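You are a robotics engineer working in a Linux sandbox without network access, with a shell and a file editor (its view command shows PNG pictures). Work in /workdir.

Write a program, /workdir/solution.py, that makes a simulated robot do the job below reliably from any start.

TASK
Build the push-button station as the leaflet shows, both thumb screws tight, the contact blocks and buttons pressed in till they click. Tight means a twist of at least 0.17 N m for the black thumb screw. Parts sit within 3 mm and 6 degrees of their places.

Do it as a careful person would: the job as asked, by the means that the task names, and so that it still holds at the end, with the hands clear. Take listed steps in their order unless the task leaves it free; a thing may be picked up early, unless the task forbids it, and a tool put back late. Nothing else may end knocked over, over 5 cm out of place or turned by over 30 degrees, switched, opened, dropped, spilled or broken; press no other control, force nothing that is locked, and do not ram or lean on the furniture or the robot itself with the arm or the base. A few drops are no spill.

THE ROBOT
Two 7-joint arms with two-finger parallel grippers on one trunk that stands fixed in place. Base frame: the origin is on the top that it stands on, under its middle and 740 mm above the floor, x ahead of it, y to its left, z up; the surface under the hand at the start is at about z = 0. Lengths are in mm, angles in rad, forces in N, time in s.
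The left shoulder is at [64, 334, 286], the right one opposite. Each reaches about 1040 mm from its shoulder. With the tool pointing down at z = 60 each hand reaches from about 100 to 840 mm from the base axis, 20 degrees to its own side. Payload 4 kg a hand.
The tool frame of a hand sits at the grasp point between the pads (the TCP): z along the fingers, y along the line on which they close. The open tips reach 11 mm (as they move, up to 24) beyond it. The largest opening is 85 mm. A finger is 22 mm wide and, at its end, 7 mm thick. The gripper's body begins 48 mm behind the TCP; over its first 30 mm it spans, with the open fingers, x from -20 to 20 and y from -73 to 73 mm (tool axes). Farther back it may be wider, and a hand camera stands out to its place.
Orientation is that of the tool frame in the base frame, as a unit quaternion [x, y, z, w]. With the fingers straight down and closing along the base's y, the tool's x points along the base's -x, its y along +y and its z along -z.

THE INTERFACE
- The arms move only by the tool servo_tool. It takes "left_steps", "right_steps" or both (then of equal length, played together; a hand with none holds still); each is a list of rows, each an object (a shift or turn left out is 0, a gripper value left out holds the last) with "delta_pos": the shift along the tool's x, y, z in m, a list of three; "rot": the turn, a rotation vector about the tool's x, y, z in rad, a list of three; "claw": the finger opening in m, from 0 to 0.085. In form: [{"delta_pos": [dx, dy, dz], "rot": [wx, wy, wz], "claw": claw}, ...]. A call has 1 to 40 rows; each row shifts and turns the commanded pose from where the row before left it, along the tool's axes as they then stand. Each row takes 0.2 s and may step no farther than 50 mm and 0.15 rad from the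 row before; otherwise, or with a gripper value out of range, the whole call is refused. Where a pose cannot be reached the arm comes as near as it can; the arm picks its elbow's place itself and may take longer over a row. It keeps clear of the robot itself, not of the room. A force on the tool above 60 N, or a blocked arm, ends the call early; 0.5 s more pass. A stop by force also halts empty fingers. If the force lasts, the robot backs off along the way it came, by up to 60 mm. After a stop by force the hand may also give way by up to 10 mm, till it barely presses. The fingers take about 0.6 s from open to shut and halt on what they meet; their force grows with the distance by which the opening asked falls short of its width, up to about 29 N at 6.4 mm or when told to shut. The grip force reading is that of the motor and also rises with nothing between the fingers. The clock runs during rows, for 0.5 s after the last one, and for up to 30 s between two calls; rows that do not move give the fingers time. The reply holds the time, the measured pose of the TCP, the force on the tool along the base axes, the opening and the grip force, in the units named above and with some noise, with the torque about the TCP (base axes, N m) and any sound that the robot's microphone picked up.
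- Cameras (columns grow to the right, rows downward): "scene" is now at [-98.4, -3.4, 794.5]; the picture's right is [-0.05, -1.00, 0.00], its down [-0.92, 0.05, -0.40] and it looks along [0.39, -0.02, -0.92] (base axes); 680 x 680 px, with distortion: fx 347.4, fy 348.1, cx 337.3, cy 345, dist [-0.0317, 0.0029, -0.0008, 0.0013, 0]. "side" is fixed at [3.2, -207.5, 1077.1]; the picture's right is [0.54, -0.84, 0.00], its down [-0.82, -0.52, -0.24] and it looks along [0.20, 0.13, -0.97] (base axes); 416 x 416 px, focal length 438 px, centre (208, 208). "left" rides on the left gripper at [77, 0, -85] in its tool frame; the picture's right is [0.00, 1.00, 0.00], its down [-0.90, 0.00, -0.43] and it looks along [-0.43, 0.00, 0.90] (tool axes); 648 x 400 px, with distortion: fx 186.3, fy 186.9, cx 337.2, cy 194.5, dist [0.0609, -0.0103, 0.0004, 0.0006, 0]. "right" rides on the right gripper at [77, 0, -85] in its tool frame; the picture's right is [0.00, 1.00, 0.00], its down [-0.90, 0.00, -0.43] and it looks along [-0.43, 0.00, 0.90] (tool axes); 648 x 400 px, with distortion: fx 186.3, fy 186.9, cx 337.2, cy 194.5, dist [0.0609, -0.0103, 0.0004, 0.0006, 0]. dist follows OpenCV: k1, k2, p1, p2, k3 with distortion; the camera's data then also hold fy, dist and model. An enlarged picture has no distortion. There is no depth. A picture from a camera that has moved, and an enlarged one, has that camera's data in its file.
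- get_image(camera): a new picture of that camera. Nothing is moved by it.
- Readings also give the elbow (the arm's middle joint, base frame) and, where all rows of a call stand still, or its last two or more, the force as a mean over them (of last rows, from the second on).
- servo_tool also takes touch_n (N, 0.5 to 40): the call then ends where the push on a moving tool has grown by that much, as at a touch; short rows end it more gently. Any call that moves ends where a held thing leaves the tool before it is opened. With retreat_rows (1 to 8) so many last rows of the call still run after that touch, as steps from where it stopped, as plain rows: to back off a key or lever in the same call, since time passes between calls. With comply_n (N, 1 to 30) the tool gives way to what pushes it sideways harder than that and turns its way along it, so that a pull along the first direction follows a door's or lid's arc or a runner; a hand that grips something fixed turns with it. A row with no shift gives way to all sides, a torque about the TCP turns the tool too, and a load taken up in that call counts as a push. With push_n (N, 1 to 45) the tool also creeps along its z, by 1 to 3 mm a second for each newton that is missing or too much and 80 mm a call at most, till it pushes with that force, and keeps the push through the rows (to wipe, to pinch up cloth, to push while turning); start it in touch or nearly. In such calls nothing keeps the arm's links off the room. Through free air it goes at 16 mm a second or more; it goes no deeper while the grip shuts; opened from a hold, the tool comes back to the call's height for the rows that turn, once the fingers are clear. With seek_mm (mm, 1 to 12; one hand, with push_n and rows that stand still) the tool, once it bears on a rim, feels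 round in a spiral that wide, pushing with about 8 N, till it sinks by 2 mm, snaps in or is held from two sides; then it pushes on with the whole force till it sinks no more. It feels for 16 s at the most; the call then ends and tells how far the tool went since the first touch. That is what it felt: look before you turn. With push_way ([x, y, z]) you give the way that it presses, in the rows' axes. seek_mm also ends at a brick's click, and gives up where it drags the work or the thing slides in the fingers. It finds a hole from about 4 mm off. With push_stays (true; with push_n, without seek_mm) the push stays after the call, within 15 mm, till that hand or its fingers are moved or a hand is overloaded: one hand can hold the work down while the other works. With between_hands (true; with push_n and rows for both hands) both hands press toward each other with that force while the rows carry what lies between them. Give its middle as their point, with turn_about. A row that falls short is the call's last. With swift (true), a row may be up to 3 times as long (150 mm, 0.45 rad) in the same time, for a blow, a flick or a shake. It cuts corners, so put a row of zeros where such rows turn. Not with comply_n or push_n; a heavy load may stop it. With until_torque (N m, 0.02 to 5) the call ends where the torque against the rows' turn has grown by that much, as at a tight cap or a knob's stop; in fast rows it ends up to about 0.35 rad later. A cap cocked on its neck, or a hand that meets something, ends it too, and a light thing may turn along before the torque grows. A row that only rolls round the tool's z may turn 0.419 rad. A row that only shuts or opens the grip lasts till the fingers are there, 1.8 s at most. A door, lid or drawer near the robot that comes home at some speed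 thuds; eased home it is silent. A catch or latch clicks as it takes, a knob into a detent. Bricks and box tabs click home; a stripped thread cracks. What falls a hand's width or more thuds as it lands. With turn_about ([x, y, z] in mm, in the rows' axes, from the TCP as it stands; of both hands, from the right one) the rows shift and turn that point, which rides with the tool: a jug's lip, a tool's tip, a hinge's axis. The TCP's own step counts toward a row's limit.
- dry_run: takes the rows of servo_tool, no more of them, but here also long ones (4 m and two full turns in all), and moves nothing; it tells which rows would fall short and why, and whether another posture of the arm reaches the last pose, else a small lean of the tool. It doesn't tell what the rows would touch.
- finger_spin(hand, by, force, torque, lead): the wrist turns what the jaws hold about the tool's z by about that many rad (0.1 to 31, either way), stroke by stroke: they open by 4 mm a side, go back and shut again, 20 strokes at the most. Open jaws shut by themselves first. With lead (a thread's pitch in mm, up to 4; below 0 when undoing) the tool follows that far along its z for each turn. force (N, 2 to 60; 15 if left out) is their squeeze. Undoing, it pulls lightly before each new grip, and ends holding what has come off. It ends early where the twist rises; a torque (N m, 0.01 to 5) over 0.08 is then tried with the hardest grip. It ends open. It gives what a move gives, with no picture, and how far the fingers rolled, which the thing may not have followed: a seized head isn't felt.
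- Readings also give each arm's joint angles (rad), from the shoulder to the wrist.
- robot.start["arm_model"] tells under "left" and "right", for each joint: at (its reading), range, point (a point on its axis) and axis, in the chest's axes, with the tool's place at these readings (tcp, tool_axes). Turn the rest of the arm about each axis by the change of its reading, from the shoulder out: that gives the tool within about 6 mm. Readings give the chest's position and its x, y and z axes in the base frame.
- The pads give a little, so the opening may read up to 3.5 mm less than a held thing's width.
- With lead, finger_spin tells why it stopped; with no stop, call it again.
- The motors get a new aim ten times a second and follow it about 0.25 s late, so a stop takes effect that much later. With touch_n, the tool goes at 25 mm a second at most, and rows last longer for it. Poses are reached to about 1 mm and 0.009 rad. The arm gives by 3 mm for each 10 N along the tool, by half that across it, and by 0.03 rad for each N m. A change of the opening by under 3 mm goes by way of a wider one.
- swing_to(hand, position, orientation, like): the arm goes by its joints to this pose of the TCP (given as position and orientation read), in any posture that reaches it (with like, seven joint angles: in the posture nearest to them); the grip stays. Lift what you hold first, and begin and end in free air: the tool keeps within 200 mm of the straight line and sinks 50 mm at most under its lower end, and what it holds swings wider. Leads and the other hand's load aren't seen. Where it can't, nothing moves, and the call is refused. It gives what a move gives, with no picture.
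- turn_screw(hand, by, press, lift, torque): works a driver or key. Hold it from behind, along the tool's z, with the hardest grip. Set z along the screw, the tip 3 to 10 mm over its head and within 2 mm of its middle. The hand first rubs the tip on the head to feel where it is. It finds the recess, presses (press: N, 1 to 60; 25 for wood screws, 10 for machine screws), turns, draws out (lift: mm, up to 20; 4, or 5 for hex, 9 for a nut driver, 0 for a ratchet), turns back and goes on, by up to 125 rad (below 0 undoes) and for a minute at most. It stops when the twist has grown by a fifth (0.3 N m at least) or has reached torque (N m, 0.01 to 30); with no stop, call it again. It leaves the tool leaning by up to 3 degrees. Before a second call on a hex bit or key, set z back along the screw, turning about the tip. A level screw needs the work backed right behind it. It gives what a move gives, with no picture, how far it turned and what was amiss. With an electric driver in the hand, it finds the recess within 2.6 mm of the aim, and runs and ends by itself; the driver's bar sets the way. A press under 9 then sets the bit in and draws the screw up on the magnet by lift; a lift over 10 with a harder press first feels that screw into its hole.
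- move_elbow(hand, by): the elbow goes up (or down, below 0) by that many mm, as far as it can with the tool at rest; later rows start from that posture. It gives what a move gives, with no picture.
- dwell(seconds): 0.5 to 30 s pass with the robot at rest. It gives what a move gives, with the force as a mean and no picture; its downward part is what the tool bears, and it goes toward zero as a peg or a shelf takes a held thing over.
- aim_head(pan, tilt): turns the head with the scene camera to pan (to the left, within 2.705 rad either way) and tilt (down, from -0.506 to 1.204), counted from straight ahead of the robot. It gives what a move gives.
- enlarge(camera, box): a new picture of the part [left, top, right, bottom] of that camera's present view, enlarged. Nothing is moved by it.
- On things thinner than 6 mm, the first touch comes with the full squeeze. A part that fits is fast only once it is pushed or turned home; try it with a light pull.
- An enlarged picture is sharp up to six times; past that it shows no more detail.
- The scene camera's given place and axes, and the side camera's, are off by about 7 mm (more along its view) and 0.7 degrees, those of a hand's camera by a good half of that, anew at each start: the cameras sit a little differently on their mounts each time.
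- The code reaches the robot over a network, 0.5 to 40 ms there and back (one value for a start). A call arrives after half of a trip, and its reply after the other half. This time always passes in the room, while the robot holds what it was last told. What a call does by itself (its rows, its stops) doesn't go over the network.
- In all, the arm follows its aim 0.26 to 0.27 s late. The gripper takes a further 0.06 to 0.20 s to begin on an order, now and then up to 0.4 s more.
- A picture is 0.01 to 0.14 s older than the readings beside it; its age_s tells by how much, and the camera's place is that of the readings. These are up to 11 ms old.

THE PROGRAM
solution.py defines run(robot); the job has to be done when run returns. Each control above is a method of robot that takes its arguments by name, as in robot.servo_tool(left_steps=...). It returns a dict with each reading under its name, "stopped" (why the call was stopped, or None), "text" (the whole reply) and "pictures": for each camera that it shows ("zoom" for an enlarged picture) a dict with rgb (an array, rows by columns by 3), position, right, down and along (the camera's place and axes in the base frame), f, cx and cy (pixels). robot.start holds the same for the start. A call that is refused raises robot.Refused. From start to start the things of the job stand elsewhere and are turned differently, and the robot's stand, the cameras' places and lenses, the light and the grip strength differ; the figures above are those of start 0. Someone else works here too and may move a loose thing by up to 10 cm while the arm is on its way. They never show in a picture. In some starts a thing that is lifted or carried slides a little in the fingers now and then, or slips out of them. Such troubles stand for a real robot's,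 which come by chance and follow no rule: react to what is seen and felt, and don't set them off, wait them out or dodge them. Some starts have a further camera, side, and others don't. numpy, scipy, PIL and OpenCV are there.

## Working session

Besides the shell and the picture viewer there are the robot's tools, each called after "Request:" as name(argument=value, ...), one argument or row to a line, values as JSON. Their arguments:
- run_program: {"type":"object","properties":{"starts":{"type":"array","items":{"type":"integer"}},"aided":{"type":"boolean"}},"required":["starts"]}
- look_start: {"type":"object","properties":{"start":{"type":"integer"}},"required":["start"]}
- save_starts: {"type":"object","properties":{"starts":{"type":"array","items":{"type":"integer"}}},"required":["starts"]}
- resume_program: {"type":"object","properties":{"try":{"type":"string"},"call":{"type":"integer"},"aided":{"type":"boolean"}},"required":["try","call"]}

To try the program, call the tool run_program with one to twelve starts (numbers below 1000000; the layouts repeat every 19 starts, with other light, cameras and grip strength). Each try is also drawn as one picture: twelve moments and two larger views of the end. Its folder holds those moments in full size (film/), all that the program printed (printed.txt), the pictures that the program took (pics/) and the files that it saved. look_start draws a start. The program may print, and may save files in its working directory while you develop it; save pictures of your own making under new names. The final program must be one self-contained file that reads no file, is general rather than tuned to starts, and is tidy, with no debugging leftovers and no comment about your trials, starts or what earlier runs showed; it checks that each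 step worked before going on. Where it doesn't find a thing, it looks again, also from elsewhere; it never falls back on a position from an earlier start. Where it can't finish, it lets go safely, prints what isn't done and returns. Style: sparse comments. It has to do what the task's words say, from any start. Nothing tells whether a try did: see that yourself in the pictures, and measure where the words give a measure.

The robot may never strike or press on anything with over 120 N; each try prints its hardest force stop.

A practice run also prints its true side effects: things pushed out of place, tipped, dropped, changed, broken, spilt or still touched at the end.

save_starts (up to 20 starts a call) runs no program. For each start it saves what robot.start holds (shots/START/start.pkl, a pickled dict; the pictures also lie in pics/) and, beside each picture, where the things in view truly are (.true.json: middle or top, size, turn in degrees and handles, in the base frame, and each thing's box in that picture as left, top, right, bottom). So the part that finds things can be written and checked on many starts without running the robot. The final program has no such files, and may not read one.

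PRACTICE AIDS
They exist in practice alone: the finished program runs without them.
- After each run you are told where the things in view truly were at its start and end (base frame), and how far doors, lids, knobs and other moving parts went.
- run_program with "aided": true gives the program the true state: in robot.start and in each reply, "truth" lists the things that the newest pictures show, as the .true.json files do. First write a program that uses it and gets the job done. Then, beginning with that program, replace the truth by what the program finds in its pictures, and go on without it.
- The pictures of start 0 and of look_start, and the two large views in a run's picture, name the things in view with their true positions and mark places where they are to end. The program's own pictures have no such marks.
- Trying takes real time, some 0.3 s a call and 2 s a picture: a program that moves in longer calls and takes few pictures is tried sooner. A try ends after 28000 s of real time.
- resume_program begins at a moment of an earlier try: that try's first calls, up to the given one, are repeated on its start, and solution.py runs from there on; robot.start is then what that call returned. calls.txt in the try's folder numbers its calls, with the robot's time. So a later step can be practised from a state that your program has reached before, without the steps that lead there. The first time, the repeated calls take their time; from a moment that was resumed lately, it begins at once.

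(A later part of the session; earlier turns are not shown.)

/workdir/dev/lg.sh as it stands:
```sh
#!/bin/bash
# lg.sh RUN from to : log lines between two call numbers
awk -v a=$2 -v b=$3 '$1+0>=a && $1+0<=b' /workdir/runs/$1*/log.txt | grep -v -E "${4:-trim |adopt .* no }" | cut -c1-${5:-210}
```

```bash
cd /workdir; dev/lg.sh 031_start201 826 975 'trim |adopt .* no |said' 200 | head -90
```

```text
 826   1603 in_hand v215 True change [ 0.2  0.  -0.3] [-0.3  0.2 -0. ] vs nominal [-0.4  0.2 -0.3] [-1.6  0.1  0.1] ['0.93/858', '0.94/905'] w 12.2
 827   1603 station v216 near True [-0.15 -0.19 -0.09] [0.96, 0.88] [0.96, 0.88]
 835   1612 push 4  [-0.5  2.  58.1] t0.6 y-0.1 F [-0.1 -0.3  2.4] w 12.2 
 839   1616 station v217 wide True [ 0.82 -0.2   0.05] [0.98, 0.77] [0.98, 0.77]
 840   1616 seat v218 red plate s0.50 [-1.6  1.9 57.8] t0.4 y0.0
 840   1616 == end middle red plate part False done False real 2200 cpu 187 peak 314 MB
 840   1616 == begin middle red plate try 3
 840   1616 == examine 
 843   1629 scan right v219 [302.3  -9.9  62.7] gone [] missing []
 844   1629 refresh v220 True red plate [302.6 -10.4  63.4] t0 s0.98 c873 sc1976 moved [ 0.2 -0.5  0.7] t0 n1
 848   1639 scan left v221 [302.6 -10.4  63.4] gone [] missing []
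 849   1639 refresh v222 True red plate [302.6 -10.8  63. ] t0 s0.98 c398 sc1151 moved [ 0.  -0.4 -0.4] t0 n1
 849   1639 PLAN red plate left cost 0.2/0.0 w11.8+14 lean 0 slant 0 fit at [302.6 -10.8  63. ] 0.2s
 852   1642 scan left v223 [302.6 -10.8  63. ] gone [] missing []
 853   1642 refresh v224 True red plate [302.4 -10.9  63.8] t0 s0.97 c285 sc1003 moved [-0.2 -0.1  0.8] t0 n1
 853   1642 PLAN red plate left cost 0.0/0.0 w11.8+22 lean 0 slant 0 fit at [302.4 -10.9  63.8] 0.2s
 854   1642 == take 
 858   1647 confirm v225 True s0.96 moved [ 0.1 -0.3 -0.1]
 866   1656 TROUBLE the red plate has left the fingers [0.0, 85.3]
 866   1656 == recover
 868   1658 == hunt 
 870   1662 scan scene v226 [320.   0.   0.] gone [] missing ['red plate']
 871   1662 scan scene v227 [320. 330.   0.] gone [] missing ['red plate']
 872   1662 scan scene v228 [ 320. -330.    0.] gone [] missing ['red plate']
 873   1662 scan scene v229 [450. 400.   0.] gone [] missing ['red plate']
 874   1662 scan scene v230 [ 450. -400.    0.] gone [] missing ['red plate']
 883   1671 search_station red plate v237 ['red plate [299.8 -11.3  64.9] t4 s0.91 c936 sc1695']
 883   1671 == review
 886   1680 station v238 wide True [-0.68  0.67 -0.01] [0.99, 0.9] [0.99, 0.89]
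 887   1680 seat v239 green plate s0.56 [-48.    1.8  58. ] t1.2 y-0.6
 887   1680 == begin middle red plate try 4
 887   1680 == examine 
 891   1692 scan right v240 [299.8 -11.3  64.9] gone [] missing []
 892   1692 refresh v241 True red plate [299.4 -11.4  66. ] t0 s0.91 c517 sc1163 moved [-0.4 -0.1  1.1] t0 n1
 896   1701 scan left v242 [299.4 -11.4  66. ] gone [] missing []
 897   1701 refresh v243 True red plate [299.9 -10.8  64.5] t0 s0.92 c427 sc953 moved [ 0.5  0.6 -1.4] t0 n1
 897   1701 PLAN red plate left cost 0.2/0.0 w11.8+22 lean 0 slant 0 fit at [299.9 -10.8  64.5] 0.1s
 900   1705 scan left v244 [299.9 -10.8  64.5] gone [] missing []
 901   1705 refresh v245 True red plate [299.8 -11.1  65.3] t0 s0.92 c438 sc1024 moved [-0.1 -0.4  0.7] t0 n1
 901   1705 PLAN red plate left cost 0.0/0.0 w11.8+22 lean 0 slant 0 fit at [299.8 -11.1  65.3] 0.2s
 902   1705 == take 
 906   1710 confirm v246 True s0.89 moved [-0.   0.3  0.1]
 915   1720 TROUBLE the left hand was stopped: stopped in row 4 (left hand): the held thing left the tool; the commanded pose is now the measured one [0.3, 85.3]
 915   1720 == recover
 919   1724 == hunt 
 921   1729 scan scene v247 [320.   0.   0.] gone [] missing ['red plate']
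 922   1729 scan scene v248 [320. 330.   0.] gone [] missing ['red plate']
 923   1729 scan scene v249 [ 320. -330.    0.] gone [] missing ['red plate']
 924   1729 scan scene v250 [450. 400.   0.] gone [] missing ['red plate']
 925   1729 scan scene v251 [ 450. -400.    0.] gone [] missing ['red plate']
 934   1737 search_station red plate v258 ['red plate [300.9  -9.9  63.8] t0 s0.81 c974 sc1712']
 934   1737 == review
 937   1746 station v259 wide True [-0.07  0.17  0.06] [0.98, 0.89] [0.98, 0.89]
 938   1746 seat v260 green plate s0.56 [-47.8   1.5  58.3] t1.0 y-0.4
 938   1746 == begin middle red plate try 5
 938   1746 == examine 
 942   1758 scan right v261 [300.9  -9.9  63.8] gone [] missing []
 943   1758 refresh v262 True red plate [300.5 -10.5  66.5] t0 s0.89 c1062 sc1885 moved [-0.3 -0.6  2.7] t0 n1
 947   1769 scan left v263 [300.5 -10.5  66.5] gone [] missing []
 948   1769 refresh v264 True red plate [300.3 -10.2  65.5] t6 s0.96 c351 sc868 moved [-0.1  0.1 -0.5] t5 n2
 948   1769 PLAN red plate left cost 0.4/0.0 w11.8+22 lean 0 slant 5 fit at [300.5 -10.4  66. ] 0.2s
 951   1774 scan left v265 [300.5 -10.4  66. ] gone [] missing []
 952   1774 refresh v266 True red plate [300.6 -10.7  66.5] t0 s0.92 c833 sc1734 moved [ 0.1 -0.2  0.5] t0 n1
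 952   1774 PLAN red plate left cost 0.1/0.0 w11.8+22 lean 0 slant 0 fit at [300.6 -10.7  66.5] 0.2s
 953   1774 == take 
 957   1779 confirm v267 True s0.85 moved [0.1 0.1 0.1]
 963   1786 TROUBLE the fingers missed the red plate [33.8, 85.3]
 963   1786 == recover
 967   1790 == hunt 
 969   1795 scan scene v268 [320.   0.   0.] gone [] missing []
 970   1795 scan scene v269 [320. 330.   0.] gone [] missing []
 971   1795 scan scene v270 [ 320. -330.    0.] gone [] missing []
 971   1795 == review
 974   1803 station v271 wide True [ 0.08 -0.12  0.  ] [0.99, 0.86] [0.95, 0.86]
 975   1803 seat v272 green plate s0.55 [-48.1   1.7  57.7] t1.2 y-0.6
 975   1803 == begin middle red plate try 6
 975   1803 == examine 
```

```bash
cd /workdir; for k in plate cover block button screw; do echo $k; cat runs/03[12]*/log.txt runs/02[45]*/log.txt | grep " seat " | grep "$k" | grep -o " s[01]\.[0-9]*" | cut -c3- | sort -n | awk '{a[NR]=$1} END{print NR,a[1],a[2],a[3],a[int(NR*.1)+1],a[int(NR*.25)+1],a[int(NR/2)],a[NR]}'; done; cat runs/032*/log.txt | grep " seat " | grep -E "plate|cover" | cut -c1-100; python3 dev/vw.py 031_start201 218 220 239 260
```

```text
plate
89 0.42 0.49 0.49 0.53 0.55 0.60 0.99
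cover
30 0.62 0.62 0.62 0.62 0.65 0.69 0.93
block
75 0.89 0.89 0.91 0.93 0.95 0.96 0.98
button
59 0.72 0.73 0.73 0.75 0.79 0.91 0.97
screw
59 0.67 0.71 0.71 0.74 0.77 0.80 0.92
 361    582 seat v104 cover s0.62 [ 0.2  0.  46.5] t0.5 y-0.2
 556   1211 seat v143 green plate s0.57 [-47.9   1.2  57.3] t0.6 y-0.2
 587   1246 seat v151 red plate s0.59 [ 0.   1.5 57.8] t0.2 y-0.1
 625   1284 seat v159 blue plate s0.54 [48.   1.4 57.5] t1.2 y-0.0
 229    367 seat v69 cover s0.62 [ 0.3  0.1 46.3] t0.9 y0.3
 384    988 seat v95 green plate s0.51 [-48.2   1.4  57.7] t1.0 y-0.0
 428   1048 seat v104 red plate s0.61 [-0.4  1.1 58.3] t1.0 y0.3
 465   1093 seat v112 blue plate s0.54 [47.9  1.6 58.1] t0.7 y0.3
 209    301 seat v65 cover s0.68 [ 0.5 -0.1 46.8] t0.4 y0.0
 356    857 seat v91 green plate s0.56 [-47.8   1.1  57.9] t0.2 y-0.2
 397    904 seat v99 red plate s0.56 [ 0.1  1.5 57.9] t1.1 y-0.1
 427    937 seat v107 blue plate s0.59 [48.3  1.1 58.3] t0.7 y0.1
 213    321 seat v70 cover s0.65 [-0.2 -0.  46.3] t0.2 y0.0
 311    533 seat v113 cover s0.63 [-0.4 -0.  46.5] t0.2 y0.0
 204    308 seat v67 cover s0.67 [-0.2  0.3 46.4] t0.1 y0.3
 363    884 seat v97 green plate s0.54 [-48.3   1.9  58.4] t0.7 y-0.0
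 401    927 seat v106 red plate s0.59 [-0.3  1.4 58.3] t0.5 y-0.3
 444    975 seat v114 blue plate s0.55 [47.8  2.3 57.7] t0.9 y-0.0
 244    377 seat v75 cover s0.62 [-0.4 -0.3 46.6] t0.2 y0.0
 438    983 seat v104 green plate s0.57 [-48.5   1.2  57.5] t1.1 y-0.2
 474   1024 seat v112 red plate s0.54 [-0.5  1.1 57.9] t0.7 y-0.0
 521   1075 seat v120 blue plate s0.58 [47.7  1.2 57.9] t0.2 y-0.2
 304    438 seat v84 cover s0.62 [-0.4 -0.2 46.3] t0.3 y0.2
 326    478 seat v93 cover s0.64 [-0.3  0.1 46.3] t0.7 y0.2
 563   1178 seat v134 green plate s0.54 [-47.8   1.5  58.8] t0.5 y-0.2
 610   1240 seat v142 red plate s0.53 [-0.1  2.7 58.8] t0.4 y0.4
 658   1305 seat v150 blue plate s0.54 [47.8  1.6 57.6] t0.5 y-0.3
```

View /workdir/dev/out.png

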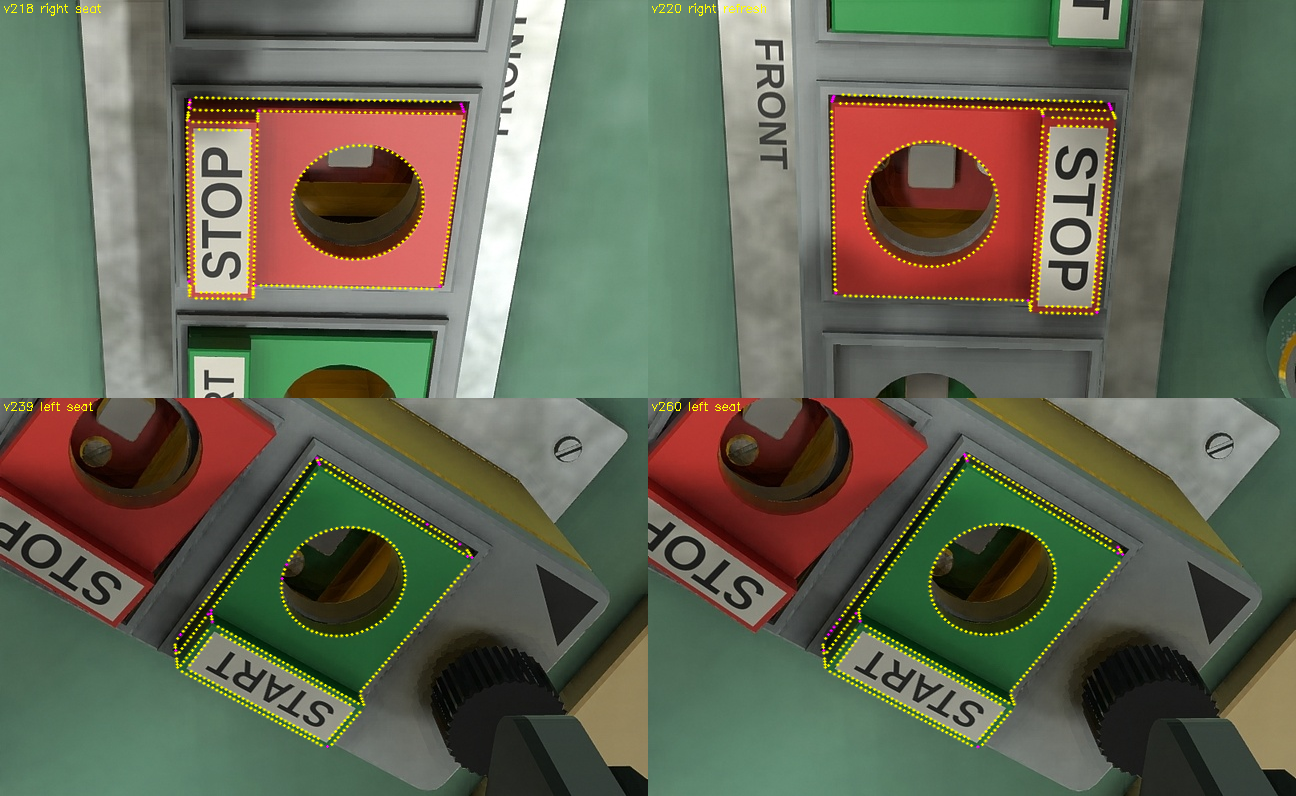

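```bash
cd /workdir; dev/lg.sh 031_start201 975 1400 'trim |adopt .* no |said|scan|== (re|hunt|exam|take)|station|seat' 170 | head -60; echo; dev/lg.sh 031_start199 1205 1560 'trim |adopt .* no |said|scan|== (re|hunt|take)|station v' 170 | head -80
```

```text
 975   1803 == begin middle red plate try 6
 980   1815 refresh v274 True red plate [293.5  -9.2  65.1] t0 s0.96 c519 sc1200 moved [-7.2  1.4 -1.4] t0 n1
 985   1825 refresh v276 True red plate [293.7  -9.7  64.5] t0 s0.92 c365 sc1051 moved [ 0.1 -0.5 -0.6] t0 n1
 985   1825 PLAN red plate left cost 0.2/0.0 w11.8+22 lean 0 slant 0 fit at [293.7  -9.7  64.5] 0.1s
 989   1828 refresh v278 True red plate [293.9  -9.9  65.1] t0 s0.92 c436 sc1016 moved [ 0.2 -0.2  0.6] t0 n1
 989   1828 PLAN red plate left cost 0.0/0.0 w11.8+22 lean 0 slant 0 fit at [293.9  -9.9  65.1] 0.2s
 994   1833 confirm v279 True s0.90 moved [-0.4 -0.3  0. ]
1001   1841 TROUBLE the fingers missed the red plate [34.1, 85.3]
1013   1858 == begin middle red plate try 7
1018   1869 refresh v286 True red plate [292.9  -9.5  65.1] t0 s0.96 c950 sc2013 moved [-0.6  0.8  0. ] t0 n1
1023   1879 refresh v288 True red plate [292.8 -10.   64.5] t0 s0.93 c487 sc1207 moved [-0.1 -0.6 -0.6] t0 n1
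1023   1879 PLAN red plate left cost 0.2/0.0 w11.8+22 lean 0 slant 0 fit at [292.8 -10.   64.5] 0.2s
1027   1883 refresh v290 True red plate [293.  -10.3  65.3] t0 s0.90 c391 sc1039 moved [ 0.2 -0.3  0.9] t0 n1
1027   1883 PLAN red plate left cost 0.0/0.0 w11.8+22 lean 0 slant 0 fit at [293.  -10.3  65.3] 0.2s
1032   1887 confirm v291 True s0.90 moved [-0.1 -0.5  0. ]
1042   1898 TROUBLE the fingers missed the red plate [33.9, 85.3]
1054   1915 == begin middle red plate try 8
1059   1927 refresh v298 True red plate [293.6  -9.7  65. ] t0 s0.98 c538 sc1247 moved [ 0.7  1.1 -0.3] t0 n1
1064   1936 refresh v300 True red plate [293.2 -10.3  64.7] t0 s0.94 c297 sc999 moved [-0.4 -0.6 -0.3] t0 n1
1064   1936 PLAN red plate left cost 0.2/0.0 w11.8+22 lean 0 slant 0 fit at [293.2 -10.3  64.7] 0.2s
1068   1940 refresh v302 True red plate [293.4 -10.3  65. ] t0 s0.94 c450 sc1066 moved [ 0.2 -0.   0.2] t0 n1
1068   1940 PLAN red plate left cost 0.0/0.0 w11.8+22 lean 0 slant 0 fit at [293.4 -10.3  65. ] 0.2s
1073   1944 confirm v303 True s0.89 moved [ 0.1 -0.1  0.1]
1085   1958 TROUBLE the fingers missed the red plate [33.9, 85.3]
1097   1974 == begin middle red plate try 9
1102   1986 refresh v310 True red plate [293.4  -9.6  65.1] t0 s0.98 c548 sc1277 moved [-0.1  0.8  0. ] t0 n1
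1107   1995 refresh v312 True red plate [293.7  -9.7  64.3] t0 s0.93 c355 sc1060 moved [ 0.3 -0.1 -0.8] t0 n1
1107   1995 PLAN red plate left cost 0.2/0.0 w11.8+22 lean 0 slant 0 fit at [293.7  -9.7  64.3] 0.2s
1111   1998 refresh v314 True red plate [293.5 -10.2  65.2] t0 s0.93 c415 sc1111 moved [-0.2 -0.5  0.9] t0 n1
1111   1998 PLAN red plate left cost 0.0/0.0 w11.8+22 lean 0 slant 0 fit at [293.5 -10.2  65.2] 0.2s
1116   2003 confirm v315 True s0.91 moved [ 0.3 -0.1  0. ]
1129   2017 TROUBLE the fingers missed the red plate [33.9, 85.3]
1141   2034 == begin middle red plate try 10
1146   2046 refresh v322 True red plate [294.3  -9.7  65. ] t0 s0.97 c572 sc1298 moved [ 0.6  0.6 -0.2] t0 n1
1151   2055 refresh v324 True red plate [294.6  -9.9  64.7] t0 s0.96 c398 sc1040 moved [ 0.3 -0.2 -0.3] t0 n1
1151   2055 PLAN red plate left cost 0.2/0.0 w11.8+22 lean 0 slant 0 fit at [294.6  -9.9  64.7] 0.2s
1155   2059 refresh v326 True red plate [294.5 -10.1  65.1] t0 s0.92 c410 sc1004 moved [-0.1 -0.2  0.4] t0 n1
1155   2059 PLAN red plate left cost 0.0/0.0 w11.8+22 lean 0 slant 0 fit at [294.5 -10.1  65.1] 0.2s
1160   2063 confirm v327 True s0.93 moved [-0.1 -0.4  0. ]
1164   2069 TROUBLE the fingers missed the red plate [33.9, 85.3]
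1176   2086 == begin middle red plate try 11
1181   2098 refresh v334 True red plate [294.3  -9.8  65.1] t0 s0.98 c932 sc1960 moved [-0.1  0.7 -0.1] t0 n1
1186   2107 refresh v336 True red plate [294.2  -9.9  64.6] t0 s0.96 c411 sc1012 moved [-0.1 -0.1 -0.5] t0 n1
1186   2107 PLAN red plate left cost 0.2/0.0 w11.8+22 lean 0 slant 0 fit at [294.2  -9.9  64.6] 0.1s
1190   2111 refresh v338 True red plate [294.2 -10.5  65.4] t0 s0.91 c430 sc1028 moved [-0.1 -0.6  0.8] t0 n1
1190   2111 PLAN red plate left cost 0.0/0.0 w11.8+22 lean 0 slant 0 fit at [294.2 -10.5  65.4] 0.1s
1195   2115 confirm v339 True s0.91 moved [0.1 0.1 0.1]
1201   2122 TROUBLE the fingers missed the red plate [34.0, 85.3]
1213   2139 == begin middle red plate try 12
1218   2151 refresh v346 True red plate [295.9  -9.7  64.9] t0 s0.97 c612 sc1343 moved [ 1.7  0.7 -0.6] t0 n1
1223   2160 refresh v348 True red plate [296.  -10.1  64.6] t0 s0.96 c372 sc1063 moved [ 0.1 -0.4 -0.2] t0 n1
1223   2160 PLAN red plate left cost 0.2/0.0 w11.8+22 lean 0 slant 0 fit at [296.  -10.1  64.6] 0.2s
1227   2164 refresh v350 True red plate [295.8 -10.3  65.4] t0 s0.93 c437 sc1097 moved [-0.2 -0.2  0.7] t0 n1
1227   2164 PLAN red plate left cost 0.0/0.0 w11.8+22 lean 0 slant 0 fit at [295.8 -10.3  65.4] 0.2s
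1232   2168 confirm v351 True s0.91 moved [ 0.1 -0.4  0. ]
1243   2181 TROUBLE the fingers missed the red plate [34.0, 85.3]
1255   2197 == begin middle red plate try 13
1260   2209 refresh v358 True red plate [295.8  -9.8  64.7] t0 s0.98 c581 sc1273 moved [-0.1  0.9 -0.7] t0 n1
1265   2218 refresh v360 True red plate [295.7 -10.   64.5] t0 s0.94 c327 sc960 moved [-0.  -0.2 -0.2] t0 n1
1265   2218 PLAN red plate left cost 0.2/0.0 w11.8+22 lean 0 slant 0 fit at [295.7 -10.   64.5] 0.1s

1205   2153 in_hand v348 True change [0.  0.3 0.1] [ 0.  -0.6  0. ] vs nominal [-0.1  0.3  0.6] [ 0.  -0.6  0. ] ['0.79/1413', '0.79/1418'] w 34.7
1205   2153 == deliver  middle red button
1209   2160 in_hand v349 True change [-0.   0.   0.1] [-0.1 -0.  -0. ] vs nominal [-0.1  0.3  0.7] [-0.  -0.6 -0. ] ['0.68/1096', '0.69/1111'] w 34.7
1213   2164 SABOTAGE middle red button [ 3.4  9.4 14.9]
1216   2168 TROUBLE dropped on purpose [37.8, 0.0]
1221   2174 adopt scene v352 TAKEN red button [345.4  15.2  29.5] t36 s0.50 c784 sc589
1227   2184 seat v356 red plate s0.49 [-0.2  1.1 58.6] t0.3 y-0.4
1227   2184 == begin middle red button try 2
1227   2184 PLAN red button left cost 3.2/0.1 w34.7+22 lean nan slant 0 aside at [345.4  15.2  29.5] 3.3s
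1232   2199 refresh v359 False red button [313.4  13.5  36.8] t30 s0.32 c45 sc1 moved [0. 0. 0.] t36 n0
1237   2206 adopt scene v363 TAKEN red button [340.9  12.4  33.9] t32 s0.54 c710 sc391
1239   2206 PLAN red button right cost 3.9/0.6 w36.6+22 lean nan slant 0 aside at [340.9  12.4  33.9] 4.3s
1244   2217 refresh v368 False red button [317.3   3.3  35.2] t64 s0.14 c-32 sc-0 moved [0. 0. 0.] t32 n0
1249   2224 adopt scene v372 TAKEN red button [343.   13.2  31.9] t35 s0.50 c789 sc591
1251   2224 PLAN red button right cost 3.6/0.2 w36.9+22 lean nan slant 0 aside at [343.   13.2  31.9] 4.1s
1256   2234 refresh v377 False red button [315.2  14.3  36.8] t59 s0.30 c-150 sc-1 moved [0. 0. 0.] t35 n0
1261   2242 adopt scene v381 TAKEN red button [334.7  15.4  25.5] t13 s0.68 c691 sc662
1263   2242 PLAN red button right cost 7.7/2.7 w35.5+6 lean nan slant 0 aside at [334.7  15.4  25.5] 5.2s
1268   2253 refresh v386 False red button [312.3  13.4  35.2] t70 s0.75 c-137 sc1 moved [0. 0. 0.] t13 n0
1273   2260 adopt scene v390 TAKEN red button [334.9  15.5  25.3] t12 s0.69 c757 sc723
1275   2260 PLAN red button right cost 7.7/2.6 w35.5+6 lean nan slant 0 aside at [334.9  15.5  25.3] 4.5s
1280   2271 refresh v395 False red button [311.   16.2  26.6] t76 s0.52 c-148 sc0 moved [0. 0. 0.] t12 n0
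1285   2278 adopt scene v399 TAKEN red button [346.6  13.5  26. ] t36 s0.57 c774 sc668
1287   2278 PLAN red button right cost 3.5/0.2 w37.1+22 lean nan slant 0 aside at [346.6  13.5  26. ] 3.3s
1292   2288 refresh v404 False red button [313.5  -1.9  32.7] t65 s0.57 c-12 sc3 moved [0. 0. 0.] t36 n0
1297   2295 adopt scene v408 TAKEN red button [335.   15.4  24.9] t13 s0.69 c690 sc673
1299   2295 PLAN red button right cost 7.6/2.6 w35.6+6 lean nan slant 0 aside at [335.   15.4  24.9] 4.6s
1304   2306 refresh v413 False red button [311.8   1.5  28.7] t79 s0.69 c-113 sc-0 moved [0. 0. 0.] t13 n0
1309   2312 adopt scene v417 TAKEN red button [344.4  13.3  29.5] t35 s0.56 c784 sc647
1311   2312 PLAN red button right cost 3.6/0.2 w37.1+22 lean nan slant 0 aside at [344.4  13.3  29.5] 3.6s
1316   2322 refresh v422 False red button [315.1  15.5  34.9] t29 s0.21 c-64 sc-0 moved [0. 0. 0.] t35 n0
1321   2329 adopt scene v426 TAKEN red button [334.3  15.2  26. ] t14 s0.69 c711 sc679
1323   2329 PLAN red button right cost 7.9/2.8 w35.6+6 lean nan slant 0 aside at [334.3  15.2  26. ] 4.1s
1328   2339 refresh v431 False red button [294.9   7.4  27.3] t20 s0.00 c-89 sc-0 moved [0. 0. 0.] t14 n0
1333   2346 adopt scene v435 TAKEN red button [342.4  12.4  31.3] t32 s0.55 c705 sc485
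1335   2346 PLAN red button right cost 3.7/0.3 w36.5+22 lean nan slant 0 aside at [342.4  12.4  31.3] 5.3s
1340   2358 refresh v440 False red button [322.1   3.3  29.4] t63 s0.24 c-61 sc0 moved [0. 0. 0.] t32 n0
1345   2364 adopt scene v444 TAKEN red button [334.8  15.1  25.5] t13 s0.69 c710 sc705
1347   2364 PLAN red button right cost 7.7/2.6 w35.6+6 lean nan slant 0 aside at [334.8  15.1  25.5] 5.2s
1352   2375 refresh v449 False red button [319.7   2.9  25.6] t63 s0.29 c-116 sc2 moved [0. 0. 0.] t13 n0
1357   2381 adopt scene v453 TAKEN red button [334.3  15.2  26.1] t13 s0.70 c711 sc677
1359   2381 PLAN red button right cost 7.8/2.8 w35.6+6 lean nan slant 0 aside at [334.3  15.2  26.1] 5.1s
1364   2392 refresh v458 False red button [319.2   6.4  23.1] t67 s0.40 c-117 sc5 moved [0. 0. 0.] t13 n0
1366   2392 TROUBLE there is no way to take the red button [60.2, 60.2]
1371   2401 adopt scene v462 TAKEN red button [334.7  15.4  25.3] t13 s0.68 c691 sc672
1377   2409 seat v466 red plate s0.42 [-0.1  1.1 58.6] t0.9 y-0.7
1377   2409 == begin middle red button try 4
1377   2409 PLAN red button left cost 7.7/2.8 w35.5+6 lean nan slant 0 aside at [334.7  15.4  25.3] 4.8s
1382   2426 refresh v469 False red button [311.2  14.   26.2] t35 s0.47 c-34 sc0 moved [0. 0. 0.] t13 n0
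1387   2433 adopt scene v473 TAKEN red button [334.5  14.9  25.8] t15 s0.70 c710 sc699
1389   2433 PLAN red button right cost 7.9/2.9 w35.7+6 lean nan slant 0 aside at [334.5  14.9  25.8] 5.3s
1394   2444 refresh v478 False red button [311.7  13.3  32.2] t68 s0.78 c-133 sc-1 moved [0. 0. 0.] t15 n0
1399   2451 adopt scene v482 TAKEN red button [345.3  13.2  27.9] t35 s0.52 c778 sc601
1401   2451 PLAN red button right cost 3.6/0.2 w37.0+22 lean nan slant 0 aside at [345.3  13.2  27.9] 4.2s
1406   2462 refresh v487 False red button [316.   16.   33.7] t24 s0.45 c-25 sc1 moved [0. 0. 0.] t35 n0
1411   2468 adopt scene v491 TAKEN red button [346.7  13.4  25.8] t36 s0.56 c770 sc654
1413   2468 PLAN red button right cost 3.5/0.2 w37.1+22 lean nan slant 0 aside at [346.7  13.4  25.8] 3.9s
1418   2478 refresh v496 False red button [322.2  22.4  33.3] t63 s0.12 c-258 sc-3 moved [0. 0. 0.] t36 n0
1423   2485 adopt scene v500 TAKEN red button [345.4  13.4  28.1] t36 s0.56 c779 sc660
1425   2485 PLAN red button right cost 3.6/0.2 w37.0+22 lean nan slant 0 aside at [345.4  13.4  28.1] 3.6s
1430   2495 refresh v505 False red button [314.3   9.8  31.2] t61 s0.58 c-26 sc1 moved [0. 0. 0.] t36 n0
1435   2502 adopt scene v509 TAKEN red button [346.1  13.2  26.5] t35 s0.53 c778 sc610
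1437   2502 PLAN red button right cost 3.6/0.2 w37.0+22 lean nan slant 0 aside at [346.1  13.2  26.5] 3.3s
1442   2511 refresh v514 False red button [314.4  -4.7  32.1] t40 s0.31 c-76 sc-1 moved [0. 0. 0.] t35 n0
1447   2517 adopt scene v518 TAKEN red button [345.3  12.4  26.9] t33 s0.57 c697 sc493
1449   2517 PLAN red button right cost 3.6/0.3 w36.5+22 lean nan slant 0 aside at [345.3  12.4  26.9] 5.2s
1454   2528 refresh v523 False red button [313.6  -4.2  34.7] t64 s0.77 c-104 sc7 moved [0. 0. 0.] t33 n0
1459   2535 adopt scene v527 TAKEN red button [346.4  13.3  26.1] t36 s0.57 c772 sc659
1461   2535 PLAN red button right cost 3.6/0.2 w37.1+22 lean nan slant 0 aside at [346.4  13.3  26.1] 3.7s
1466   2545 refresh v532 False red button [314.6   9.4  33.6] t66 s0.57 c-14 sc3 moved [0. 0. 0.] t36 n0
1471   2551 adopt scene v536 TAKEN red button [346.6  13.4  25.8] t36 s0.58 c773 sc672
1473   2551 PLAN red button right cost 3.6/0.2 w37.1+22 lean nan slant 0 aside at [346.6  13.4  25.8] 4.0s
1478   2561 refresh v541 False red button [330.    0.6  31.6] t67 s0.10 c-201 sc-4 moved [0. 0. 0.] t36 n0
1483   2568 adopt scene v545 TAKEN red button [345.9  12.4  25.7] t33 s0.57 c695 sc491
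1485   2568 PLAN red button right cost 3.6/0.3 w36.5+22 lean nan slant 0 aside at [345.9  12.4  25.7] 3.6s
1490   2578 refresh v550 False red button [316.1  -7.2  30.4] t67 s0.20 c-52 sc-1 moved [0. 0. 0.] t33 n0
1495   2584 adopt scene v554 TAKEN red button [333.7  18.1  26.3] t19 s0.66 c651 sc610
1497   2584 PLAN red button right cost 8.3/3.2 w35.8+6 lean nan slant 0 aside at [333.7  18.1  26.3] 5.0s
1502   2595 refresh v559 False red button [299.9  24.2  31. ] t28 s0.00 c-146 sc-0 moved [0. 0. 0.] t19 n0
1507   2602 adopt scene v563 TAKEN red button [346.5  13.2  25.9] t35 s0.55 c777 sc631
```

```bash
cd /workdir; sed -n '994,1003p' runs/031_start201/calls.txt | cut -c1-330; dev/lg.sh 031_start201 994 1002 'zzz' 220;  dev/lg.sh 031_start201 1265 1500 'trim |adopt .* no |said|scan|== (re|hunt|exam|take)|station|seat' 170 | tail -32; python3 dev/vw.py 031_start201 276 279r 351r 350
```

```text
994 1833.7 s servo_tool
995 1835.7 s servo_tool
996 1836.7 s servo_tool
997 1837.6 s servo_tool
998 1838.5 s servo_tool
999 1839.9 s servo_tool
1000 1841.2 s servo_tool
1001 1842.0 s servo_tool
1002 1843.5 s servo_tool
1003 1844.8 s servo_tool
 994   1833 confirm v279 True s0.90 moved [-0.4 -0.3  0. ]
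 999   1838 trim 3 from [0.2 0.2 0.8] to [-0.12 -0.13  0.06] 0.29deg
1001   1841 TROUBLE the fingers missed the red plate [34.1, 85.3]
1001   1841 == recover
1265   2218 refresh v360 True red plate [295.7 -10.   64.5] t0 s0.94 c327 sc960 moved [-0.  -0.2 -0.2] t0 n1
1265   2218 PLAN red plate left cost 0.2/0.0 w11.8+22 lean 0 slant 0 fit at [295.7 -10.   64.5] 0.1s
1269   2222 refresh v362 True red plate [295.6  -9.5  63.9] t4 s0.99 c361 sc954 moved [-0.  -0.   0.4] t0 n2
1269   2222 PLAN red plate left cost 0.0/0.0 w11.8+22 lean 0 slant 0 fit at [295.7 -10.   64.9] 0.1s
1274   2227 confirm v363 True s0.89 moved [ 0.1 -0.5  0.1]
1284   2238 TROUBLE the fingers missed the red plate [34.0, 85.3]
1296   2255 == begin middle red plate try 14
1296   2255 PLAN red plate left cost 0.5/0.0 w11.8+22 lean 0 slant 0 fit at [295.8 -10.5  64.9] 0.2s
1300   2262 refresh v370 True red plate [295.1  -9.9  63.8] t4 s0.99 c430 sc1055 moved [-0.3  0.6 -0.5] t3 n3
1300   2262 PLAN red plate left cost 0.1/0.0 w11.8+14 lean 0 slant 3 fit at [295.5  -9.9  64.5] 0.1s
1305   2267 confirm v371 True s0.97 moved [-0.3 -0.3 -0.2]
1314   2277 in_hand v372 True change [-0.3 -0.2  0.2] [-0.   0.2  0.1] vs nominal [-0.3 -0.2  0.5] [-0.   0.6  0.1] ['0.90/878', '0.90/872'] w 11.9
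1315   2278 TROUBLE the left hand was stopped: stopped in row 3 (left hand): the held thing left the tool; the commanded pose is now the measured one [0.0, 85.3]
1320   2284 adopt scene v374 TAKEN red plate [199.2 -24.5   3.9] t173 s0.76 c1036 sc1403
1326   2294 == put_down
1327   2302 END real 3094
```

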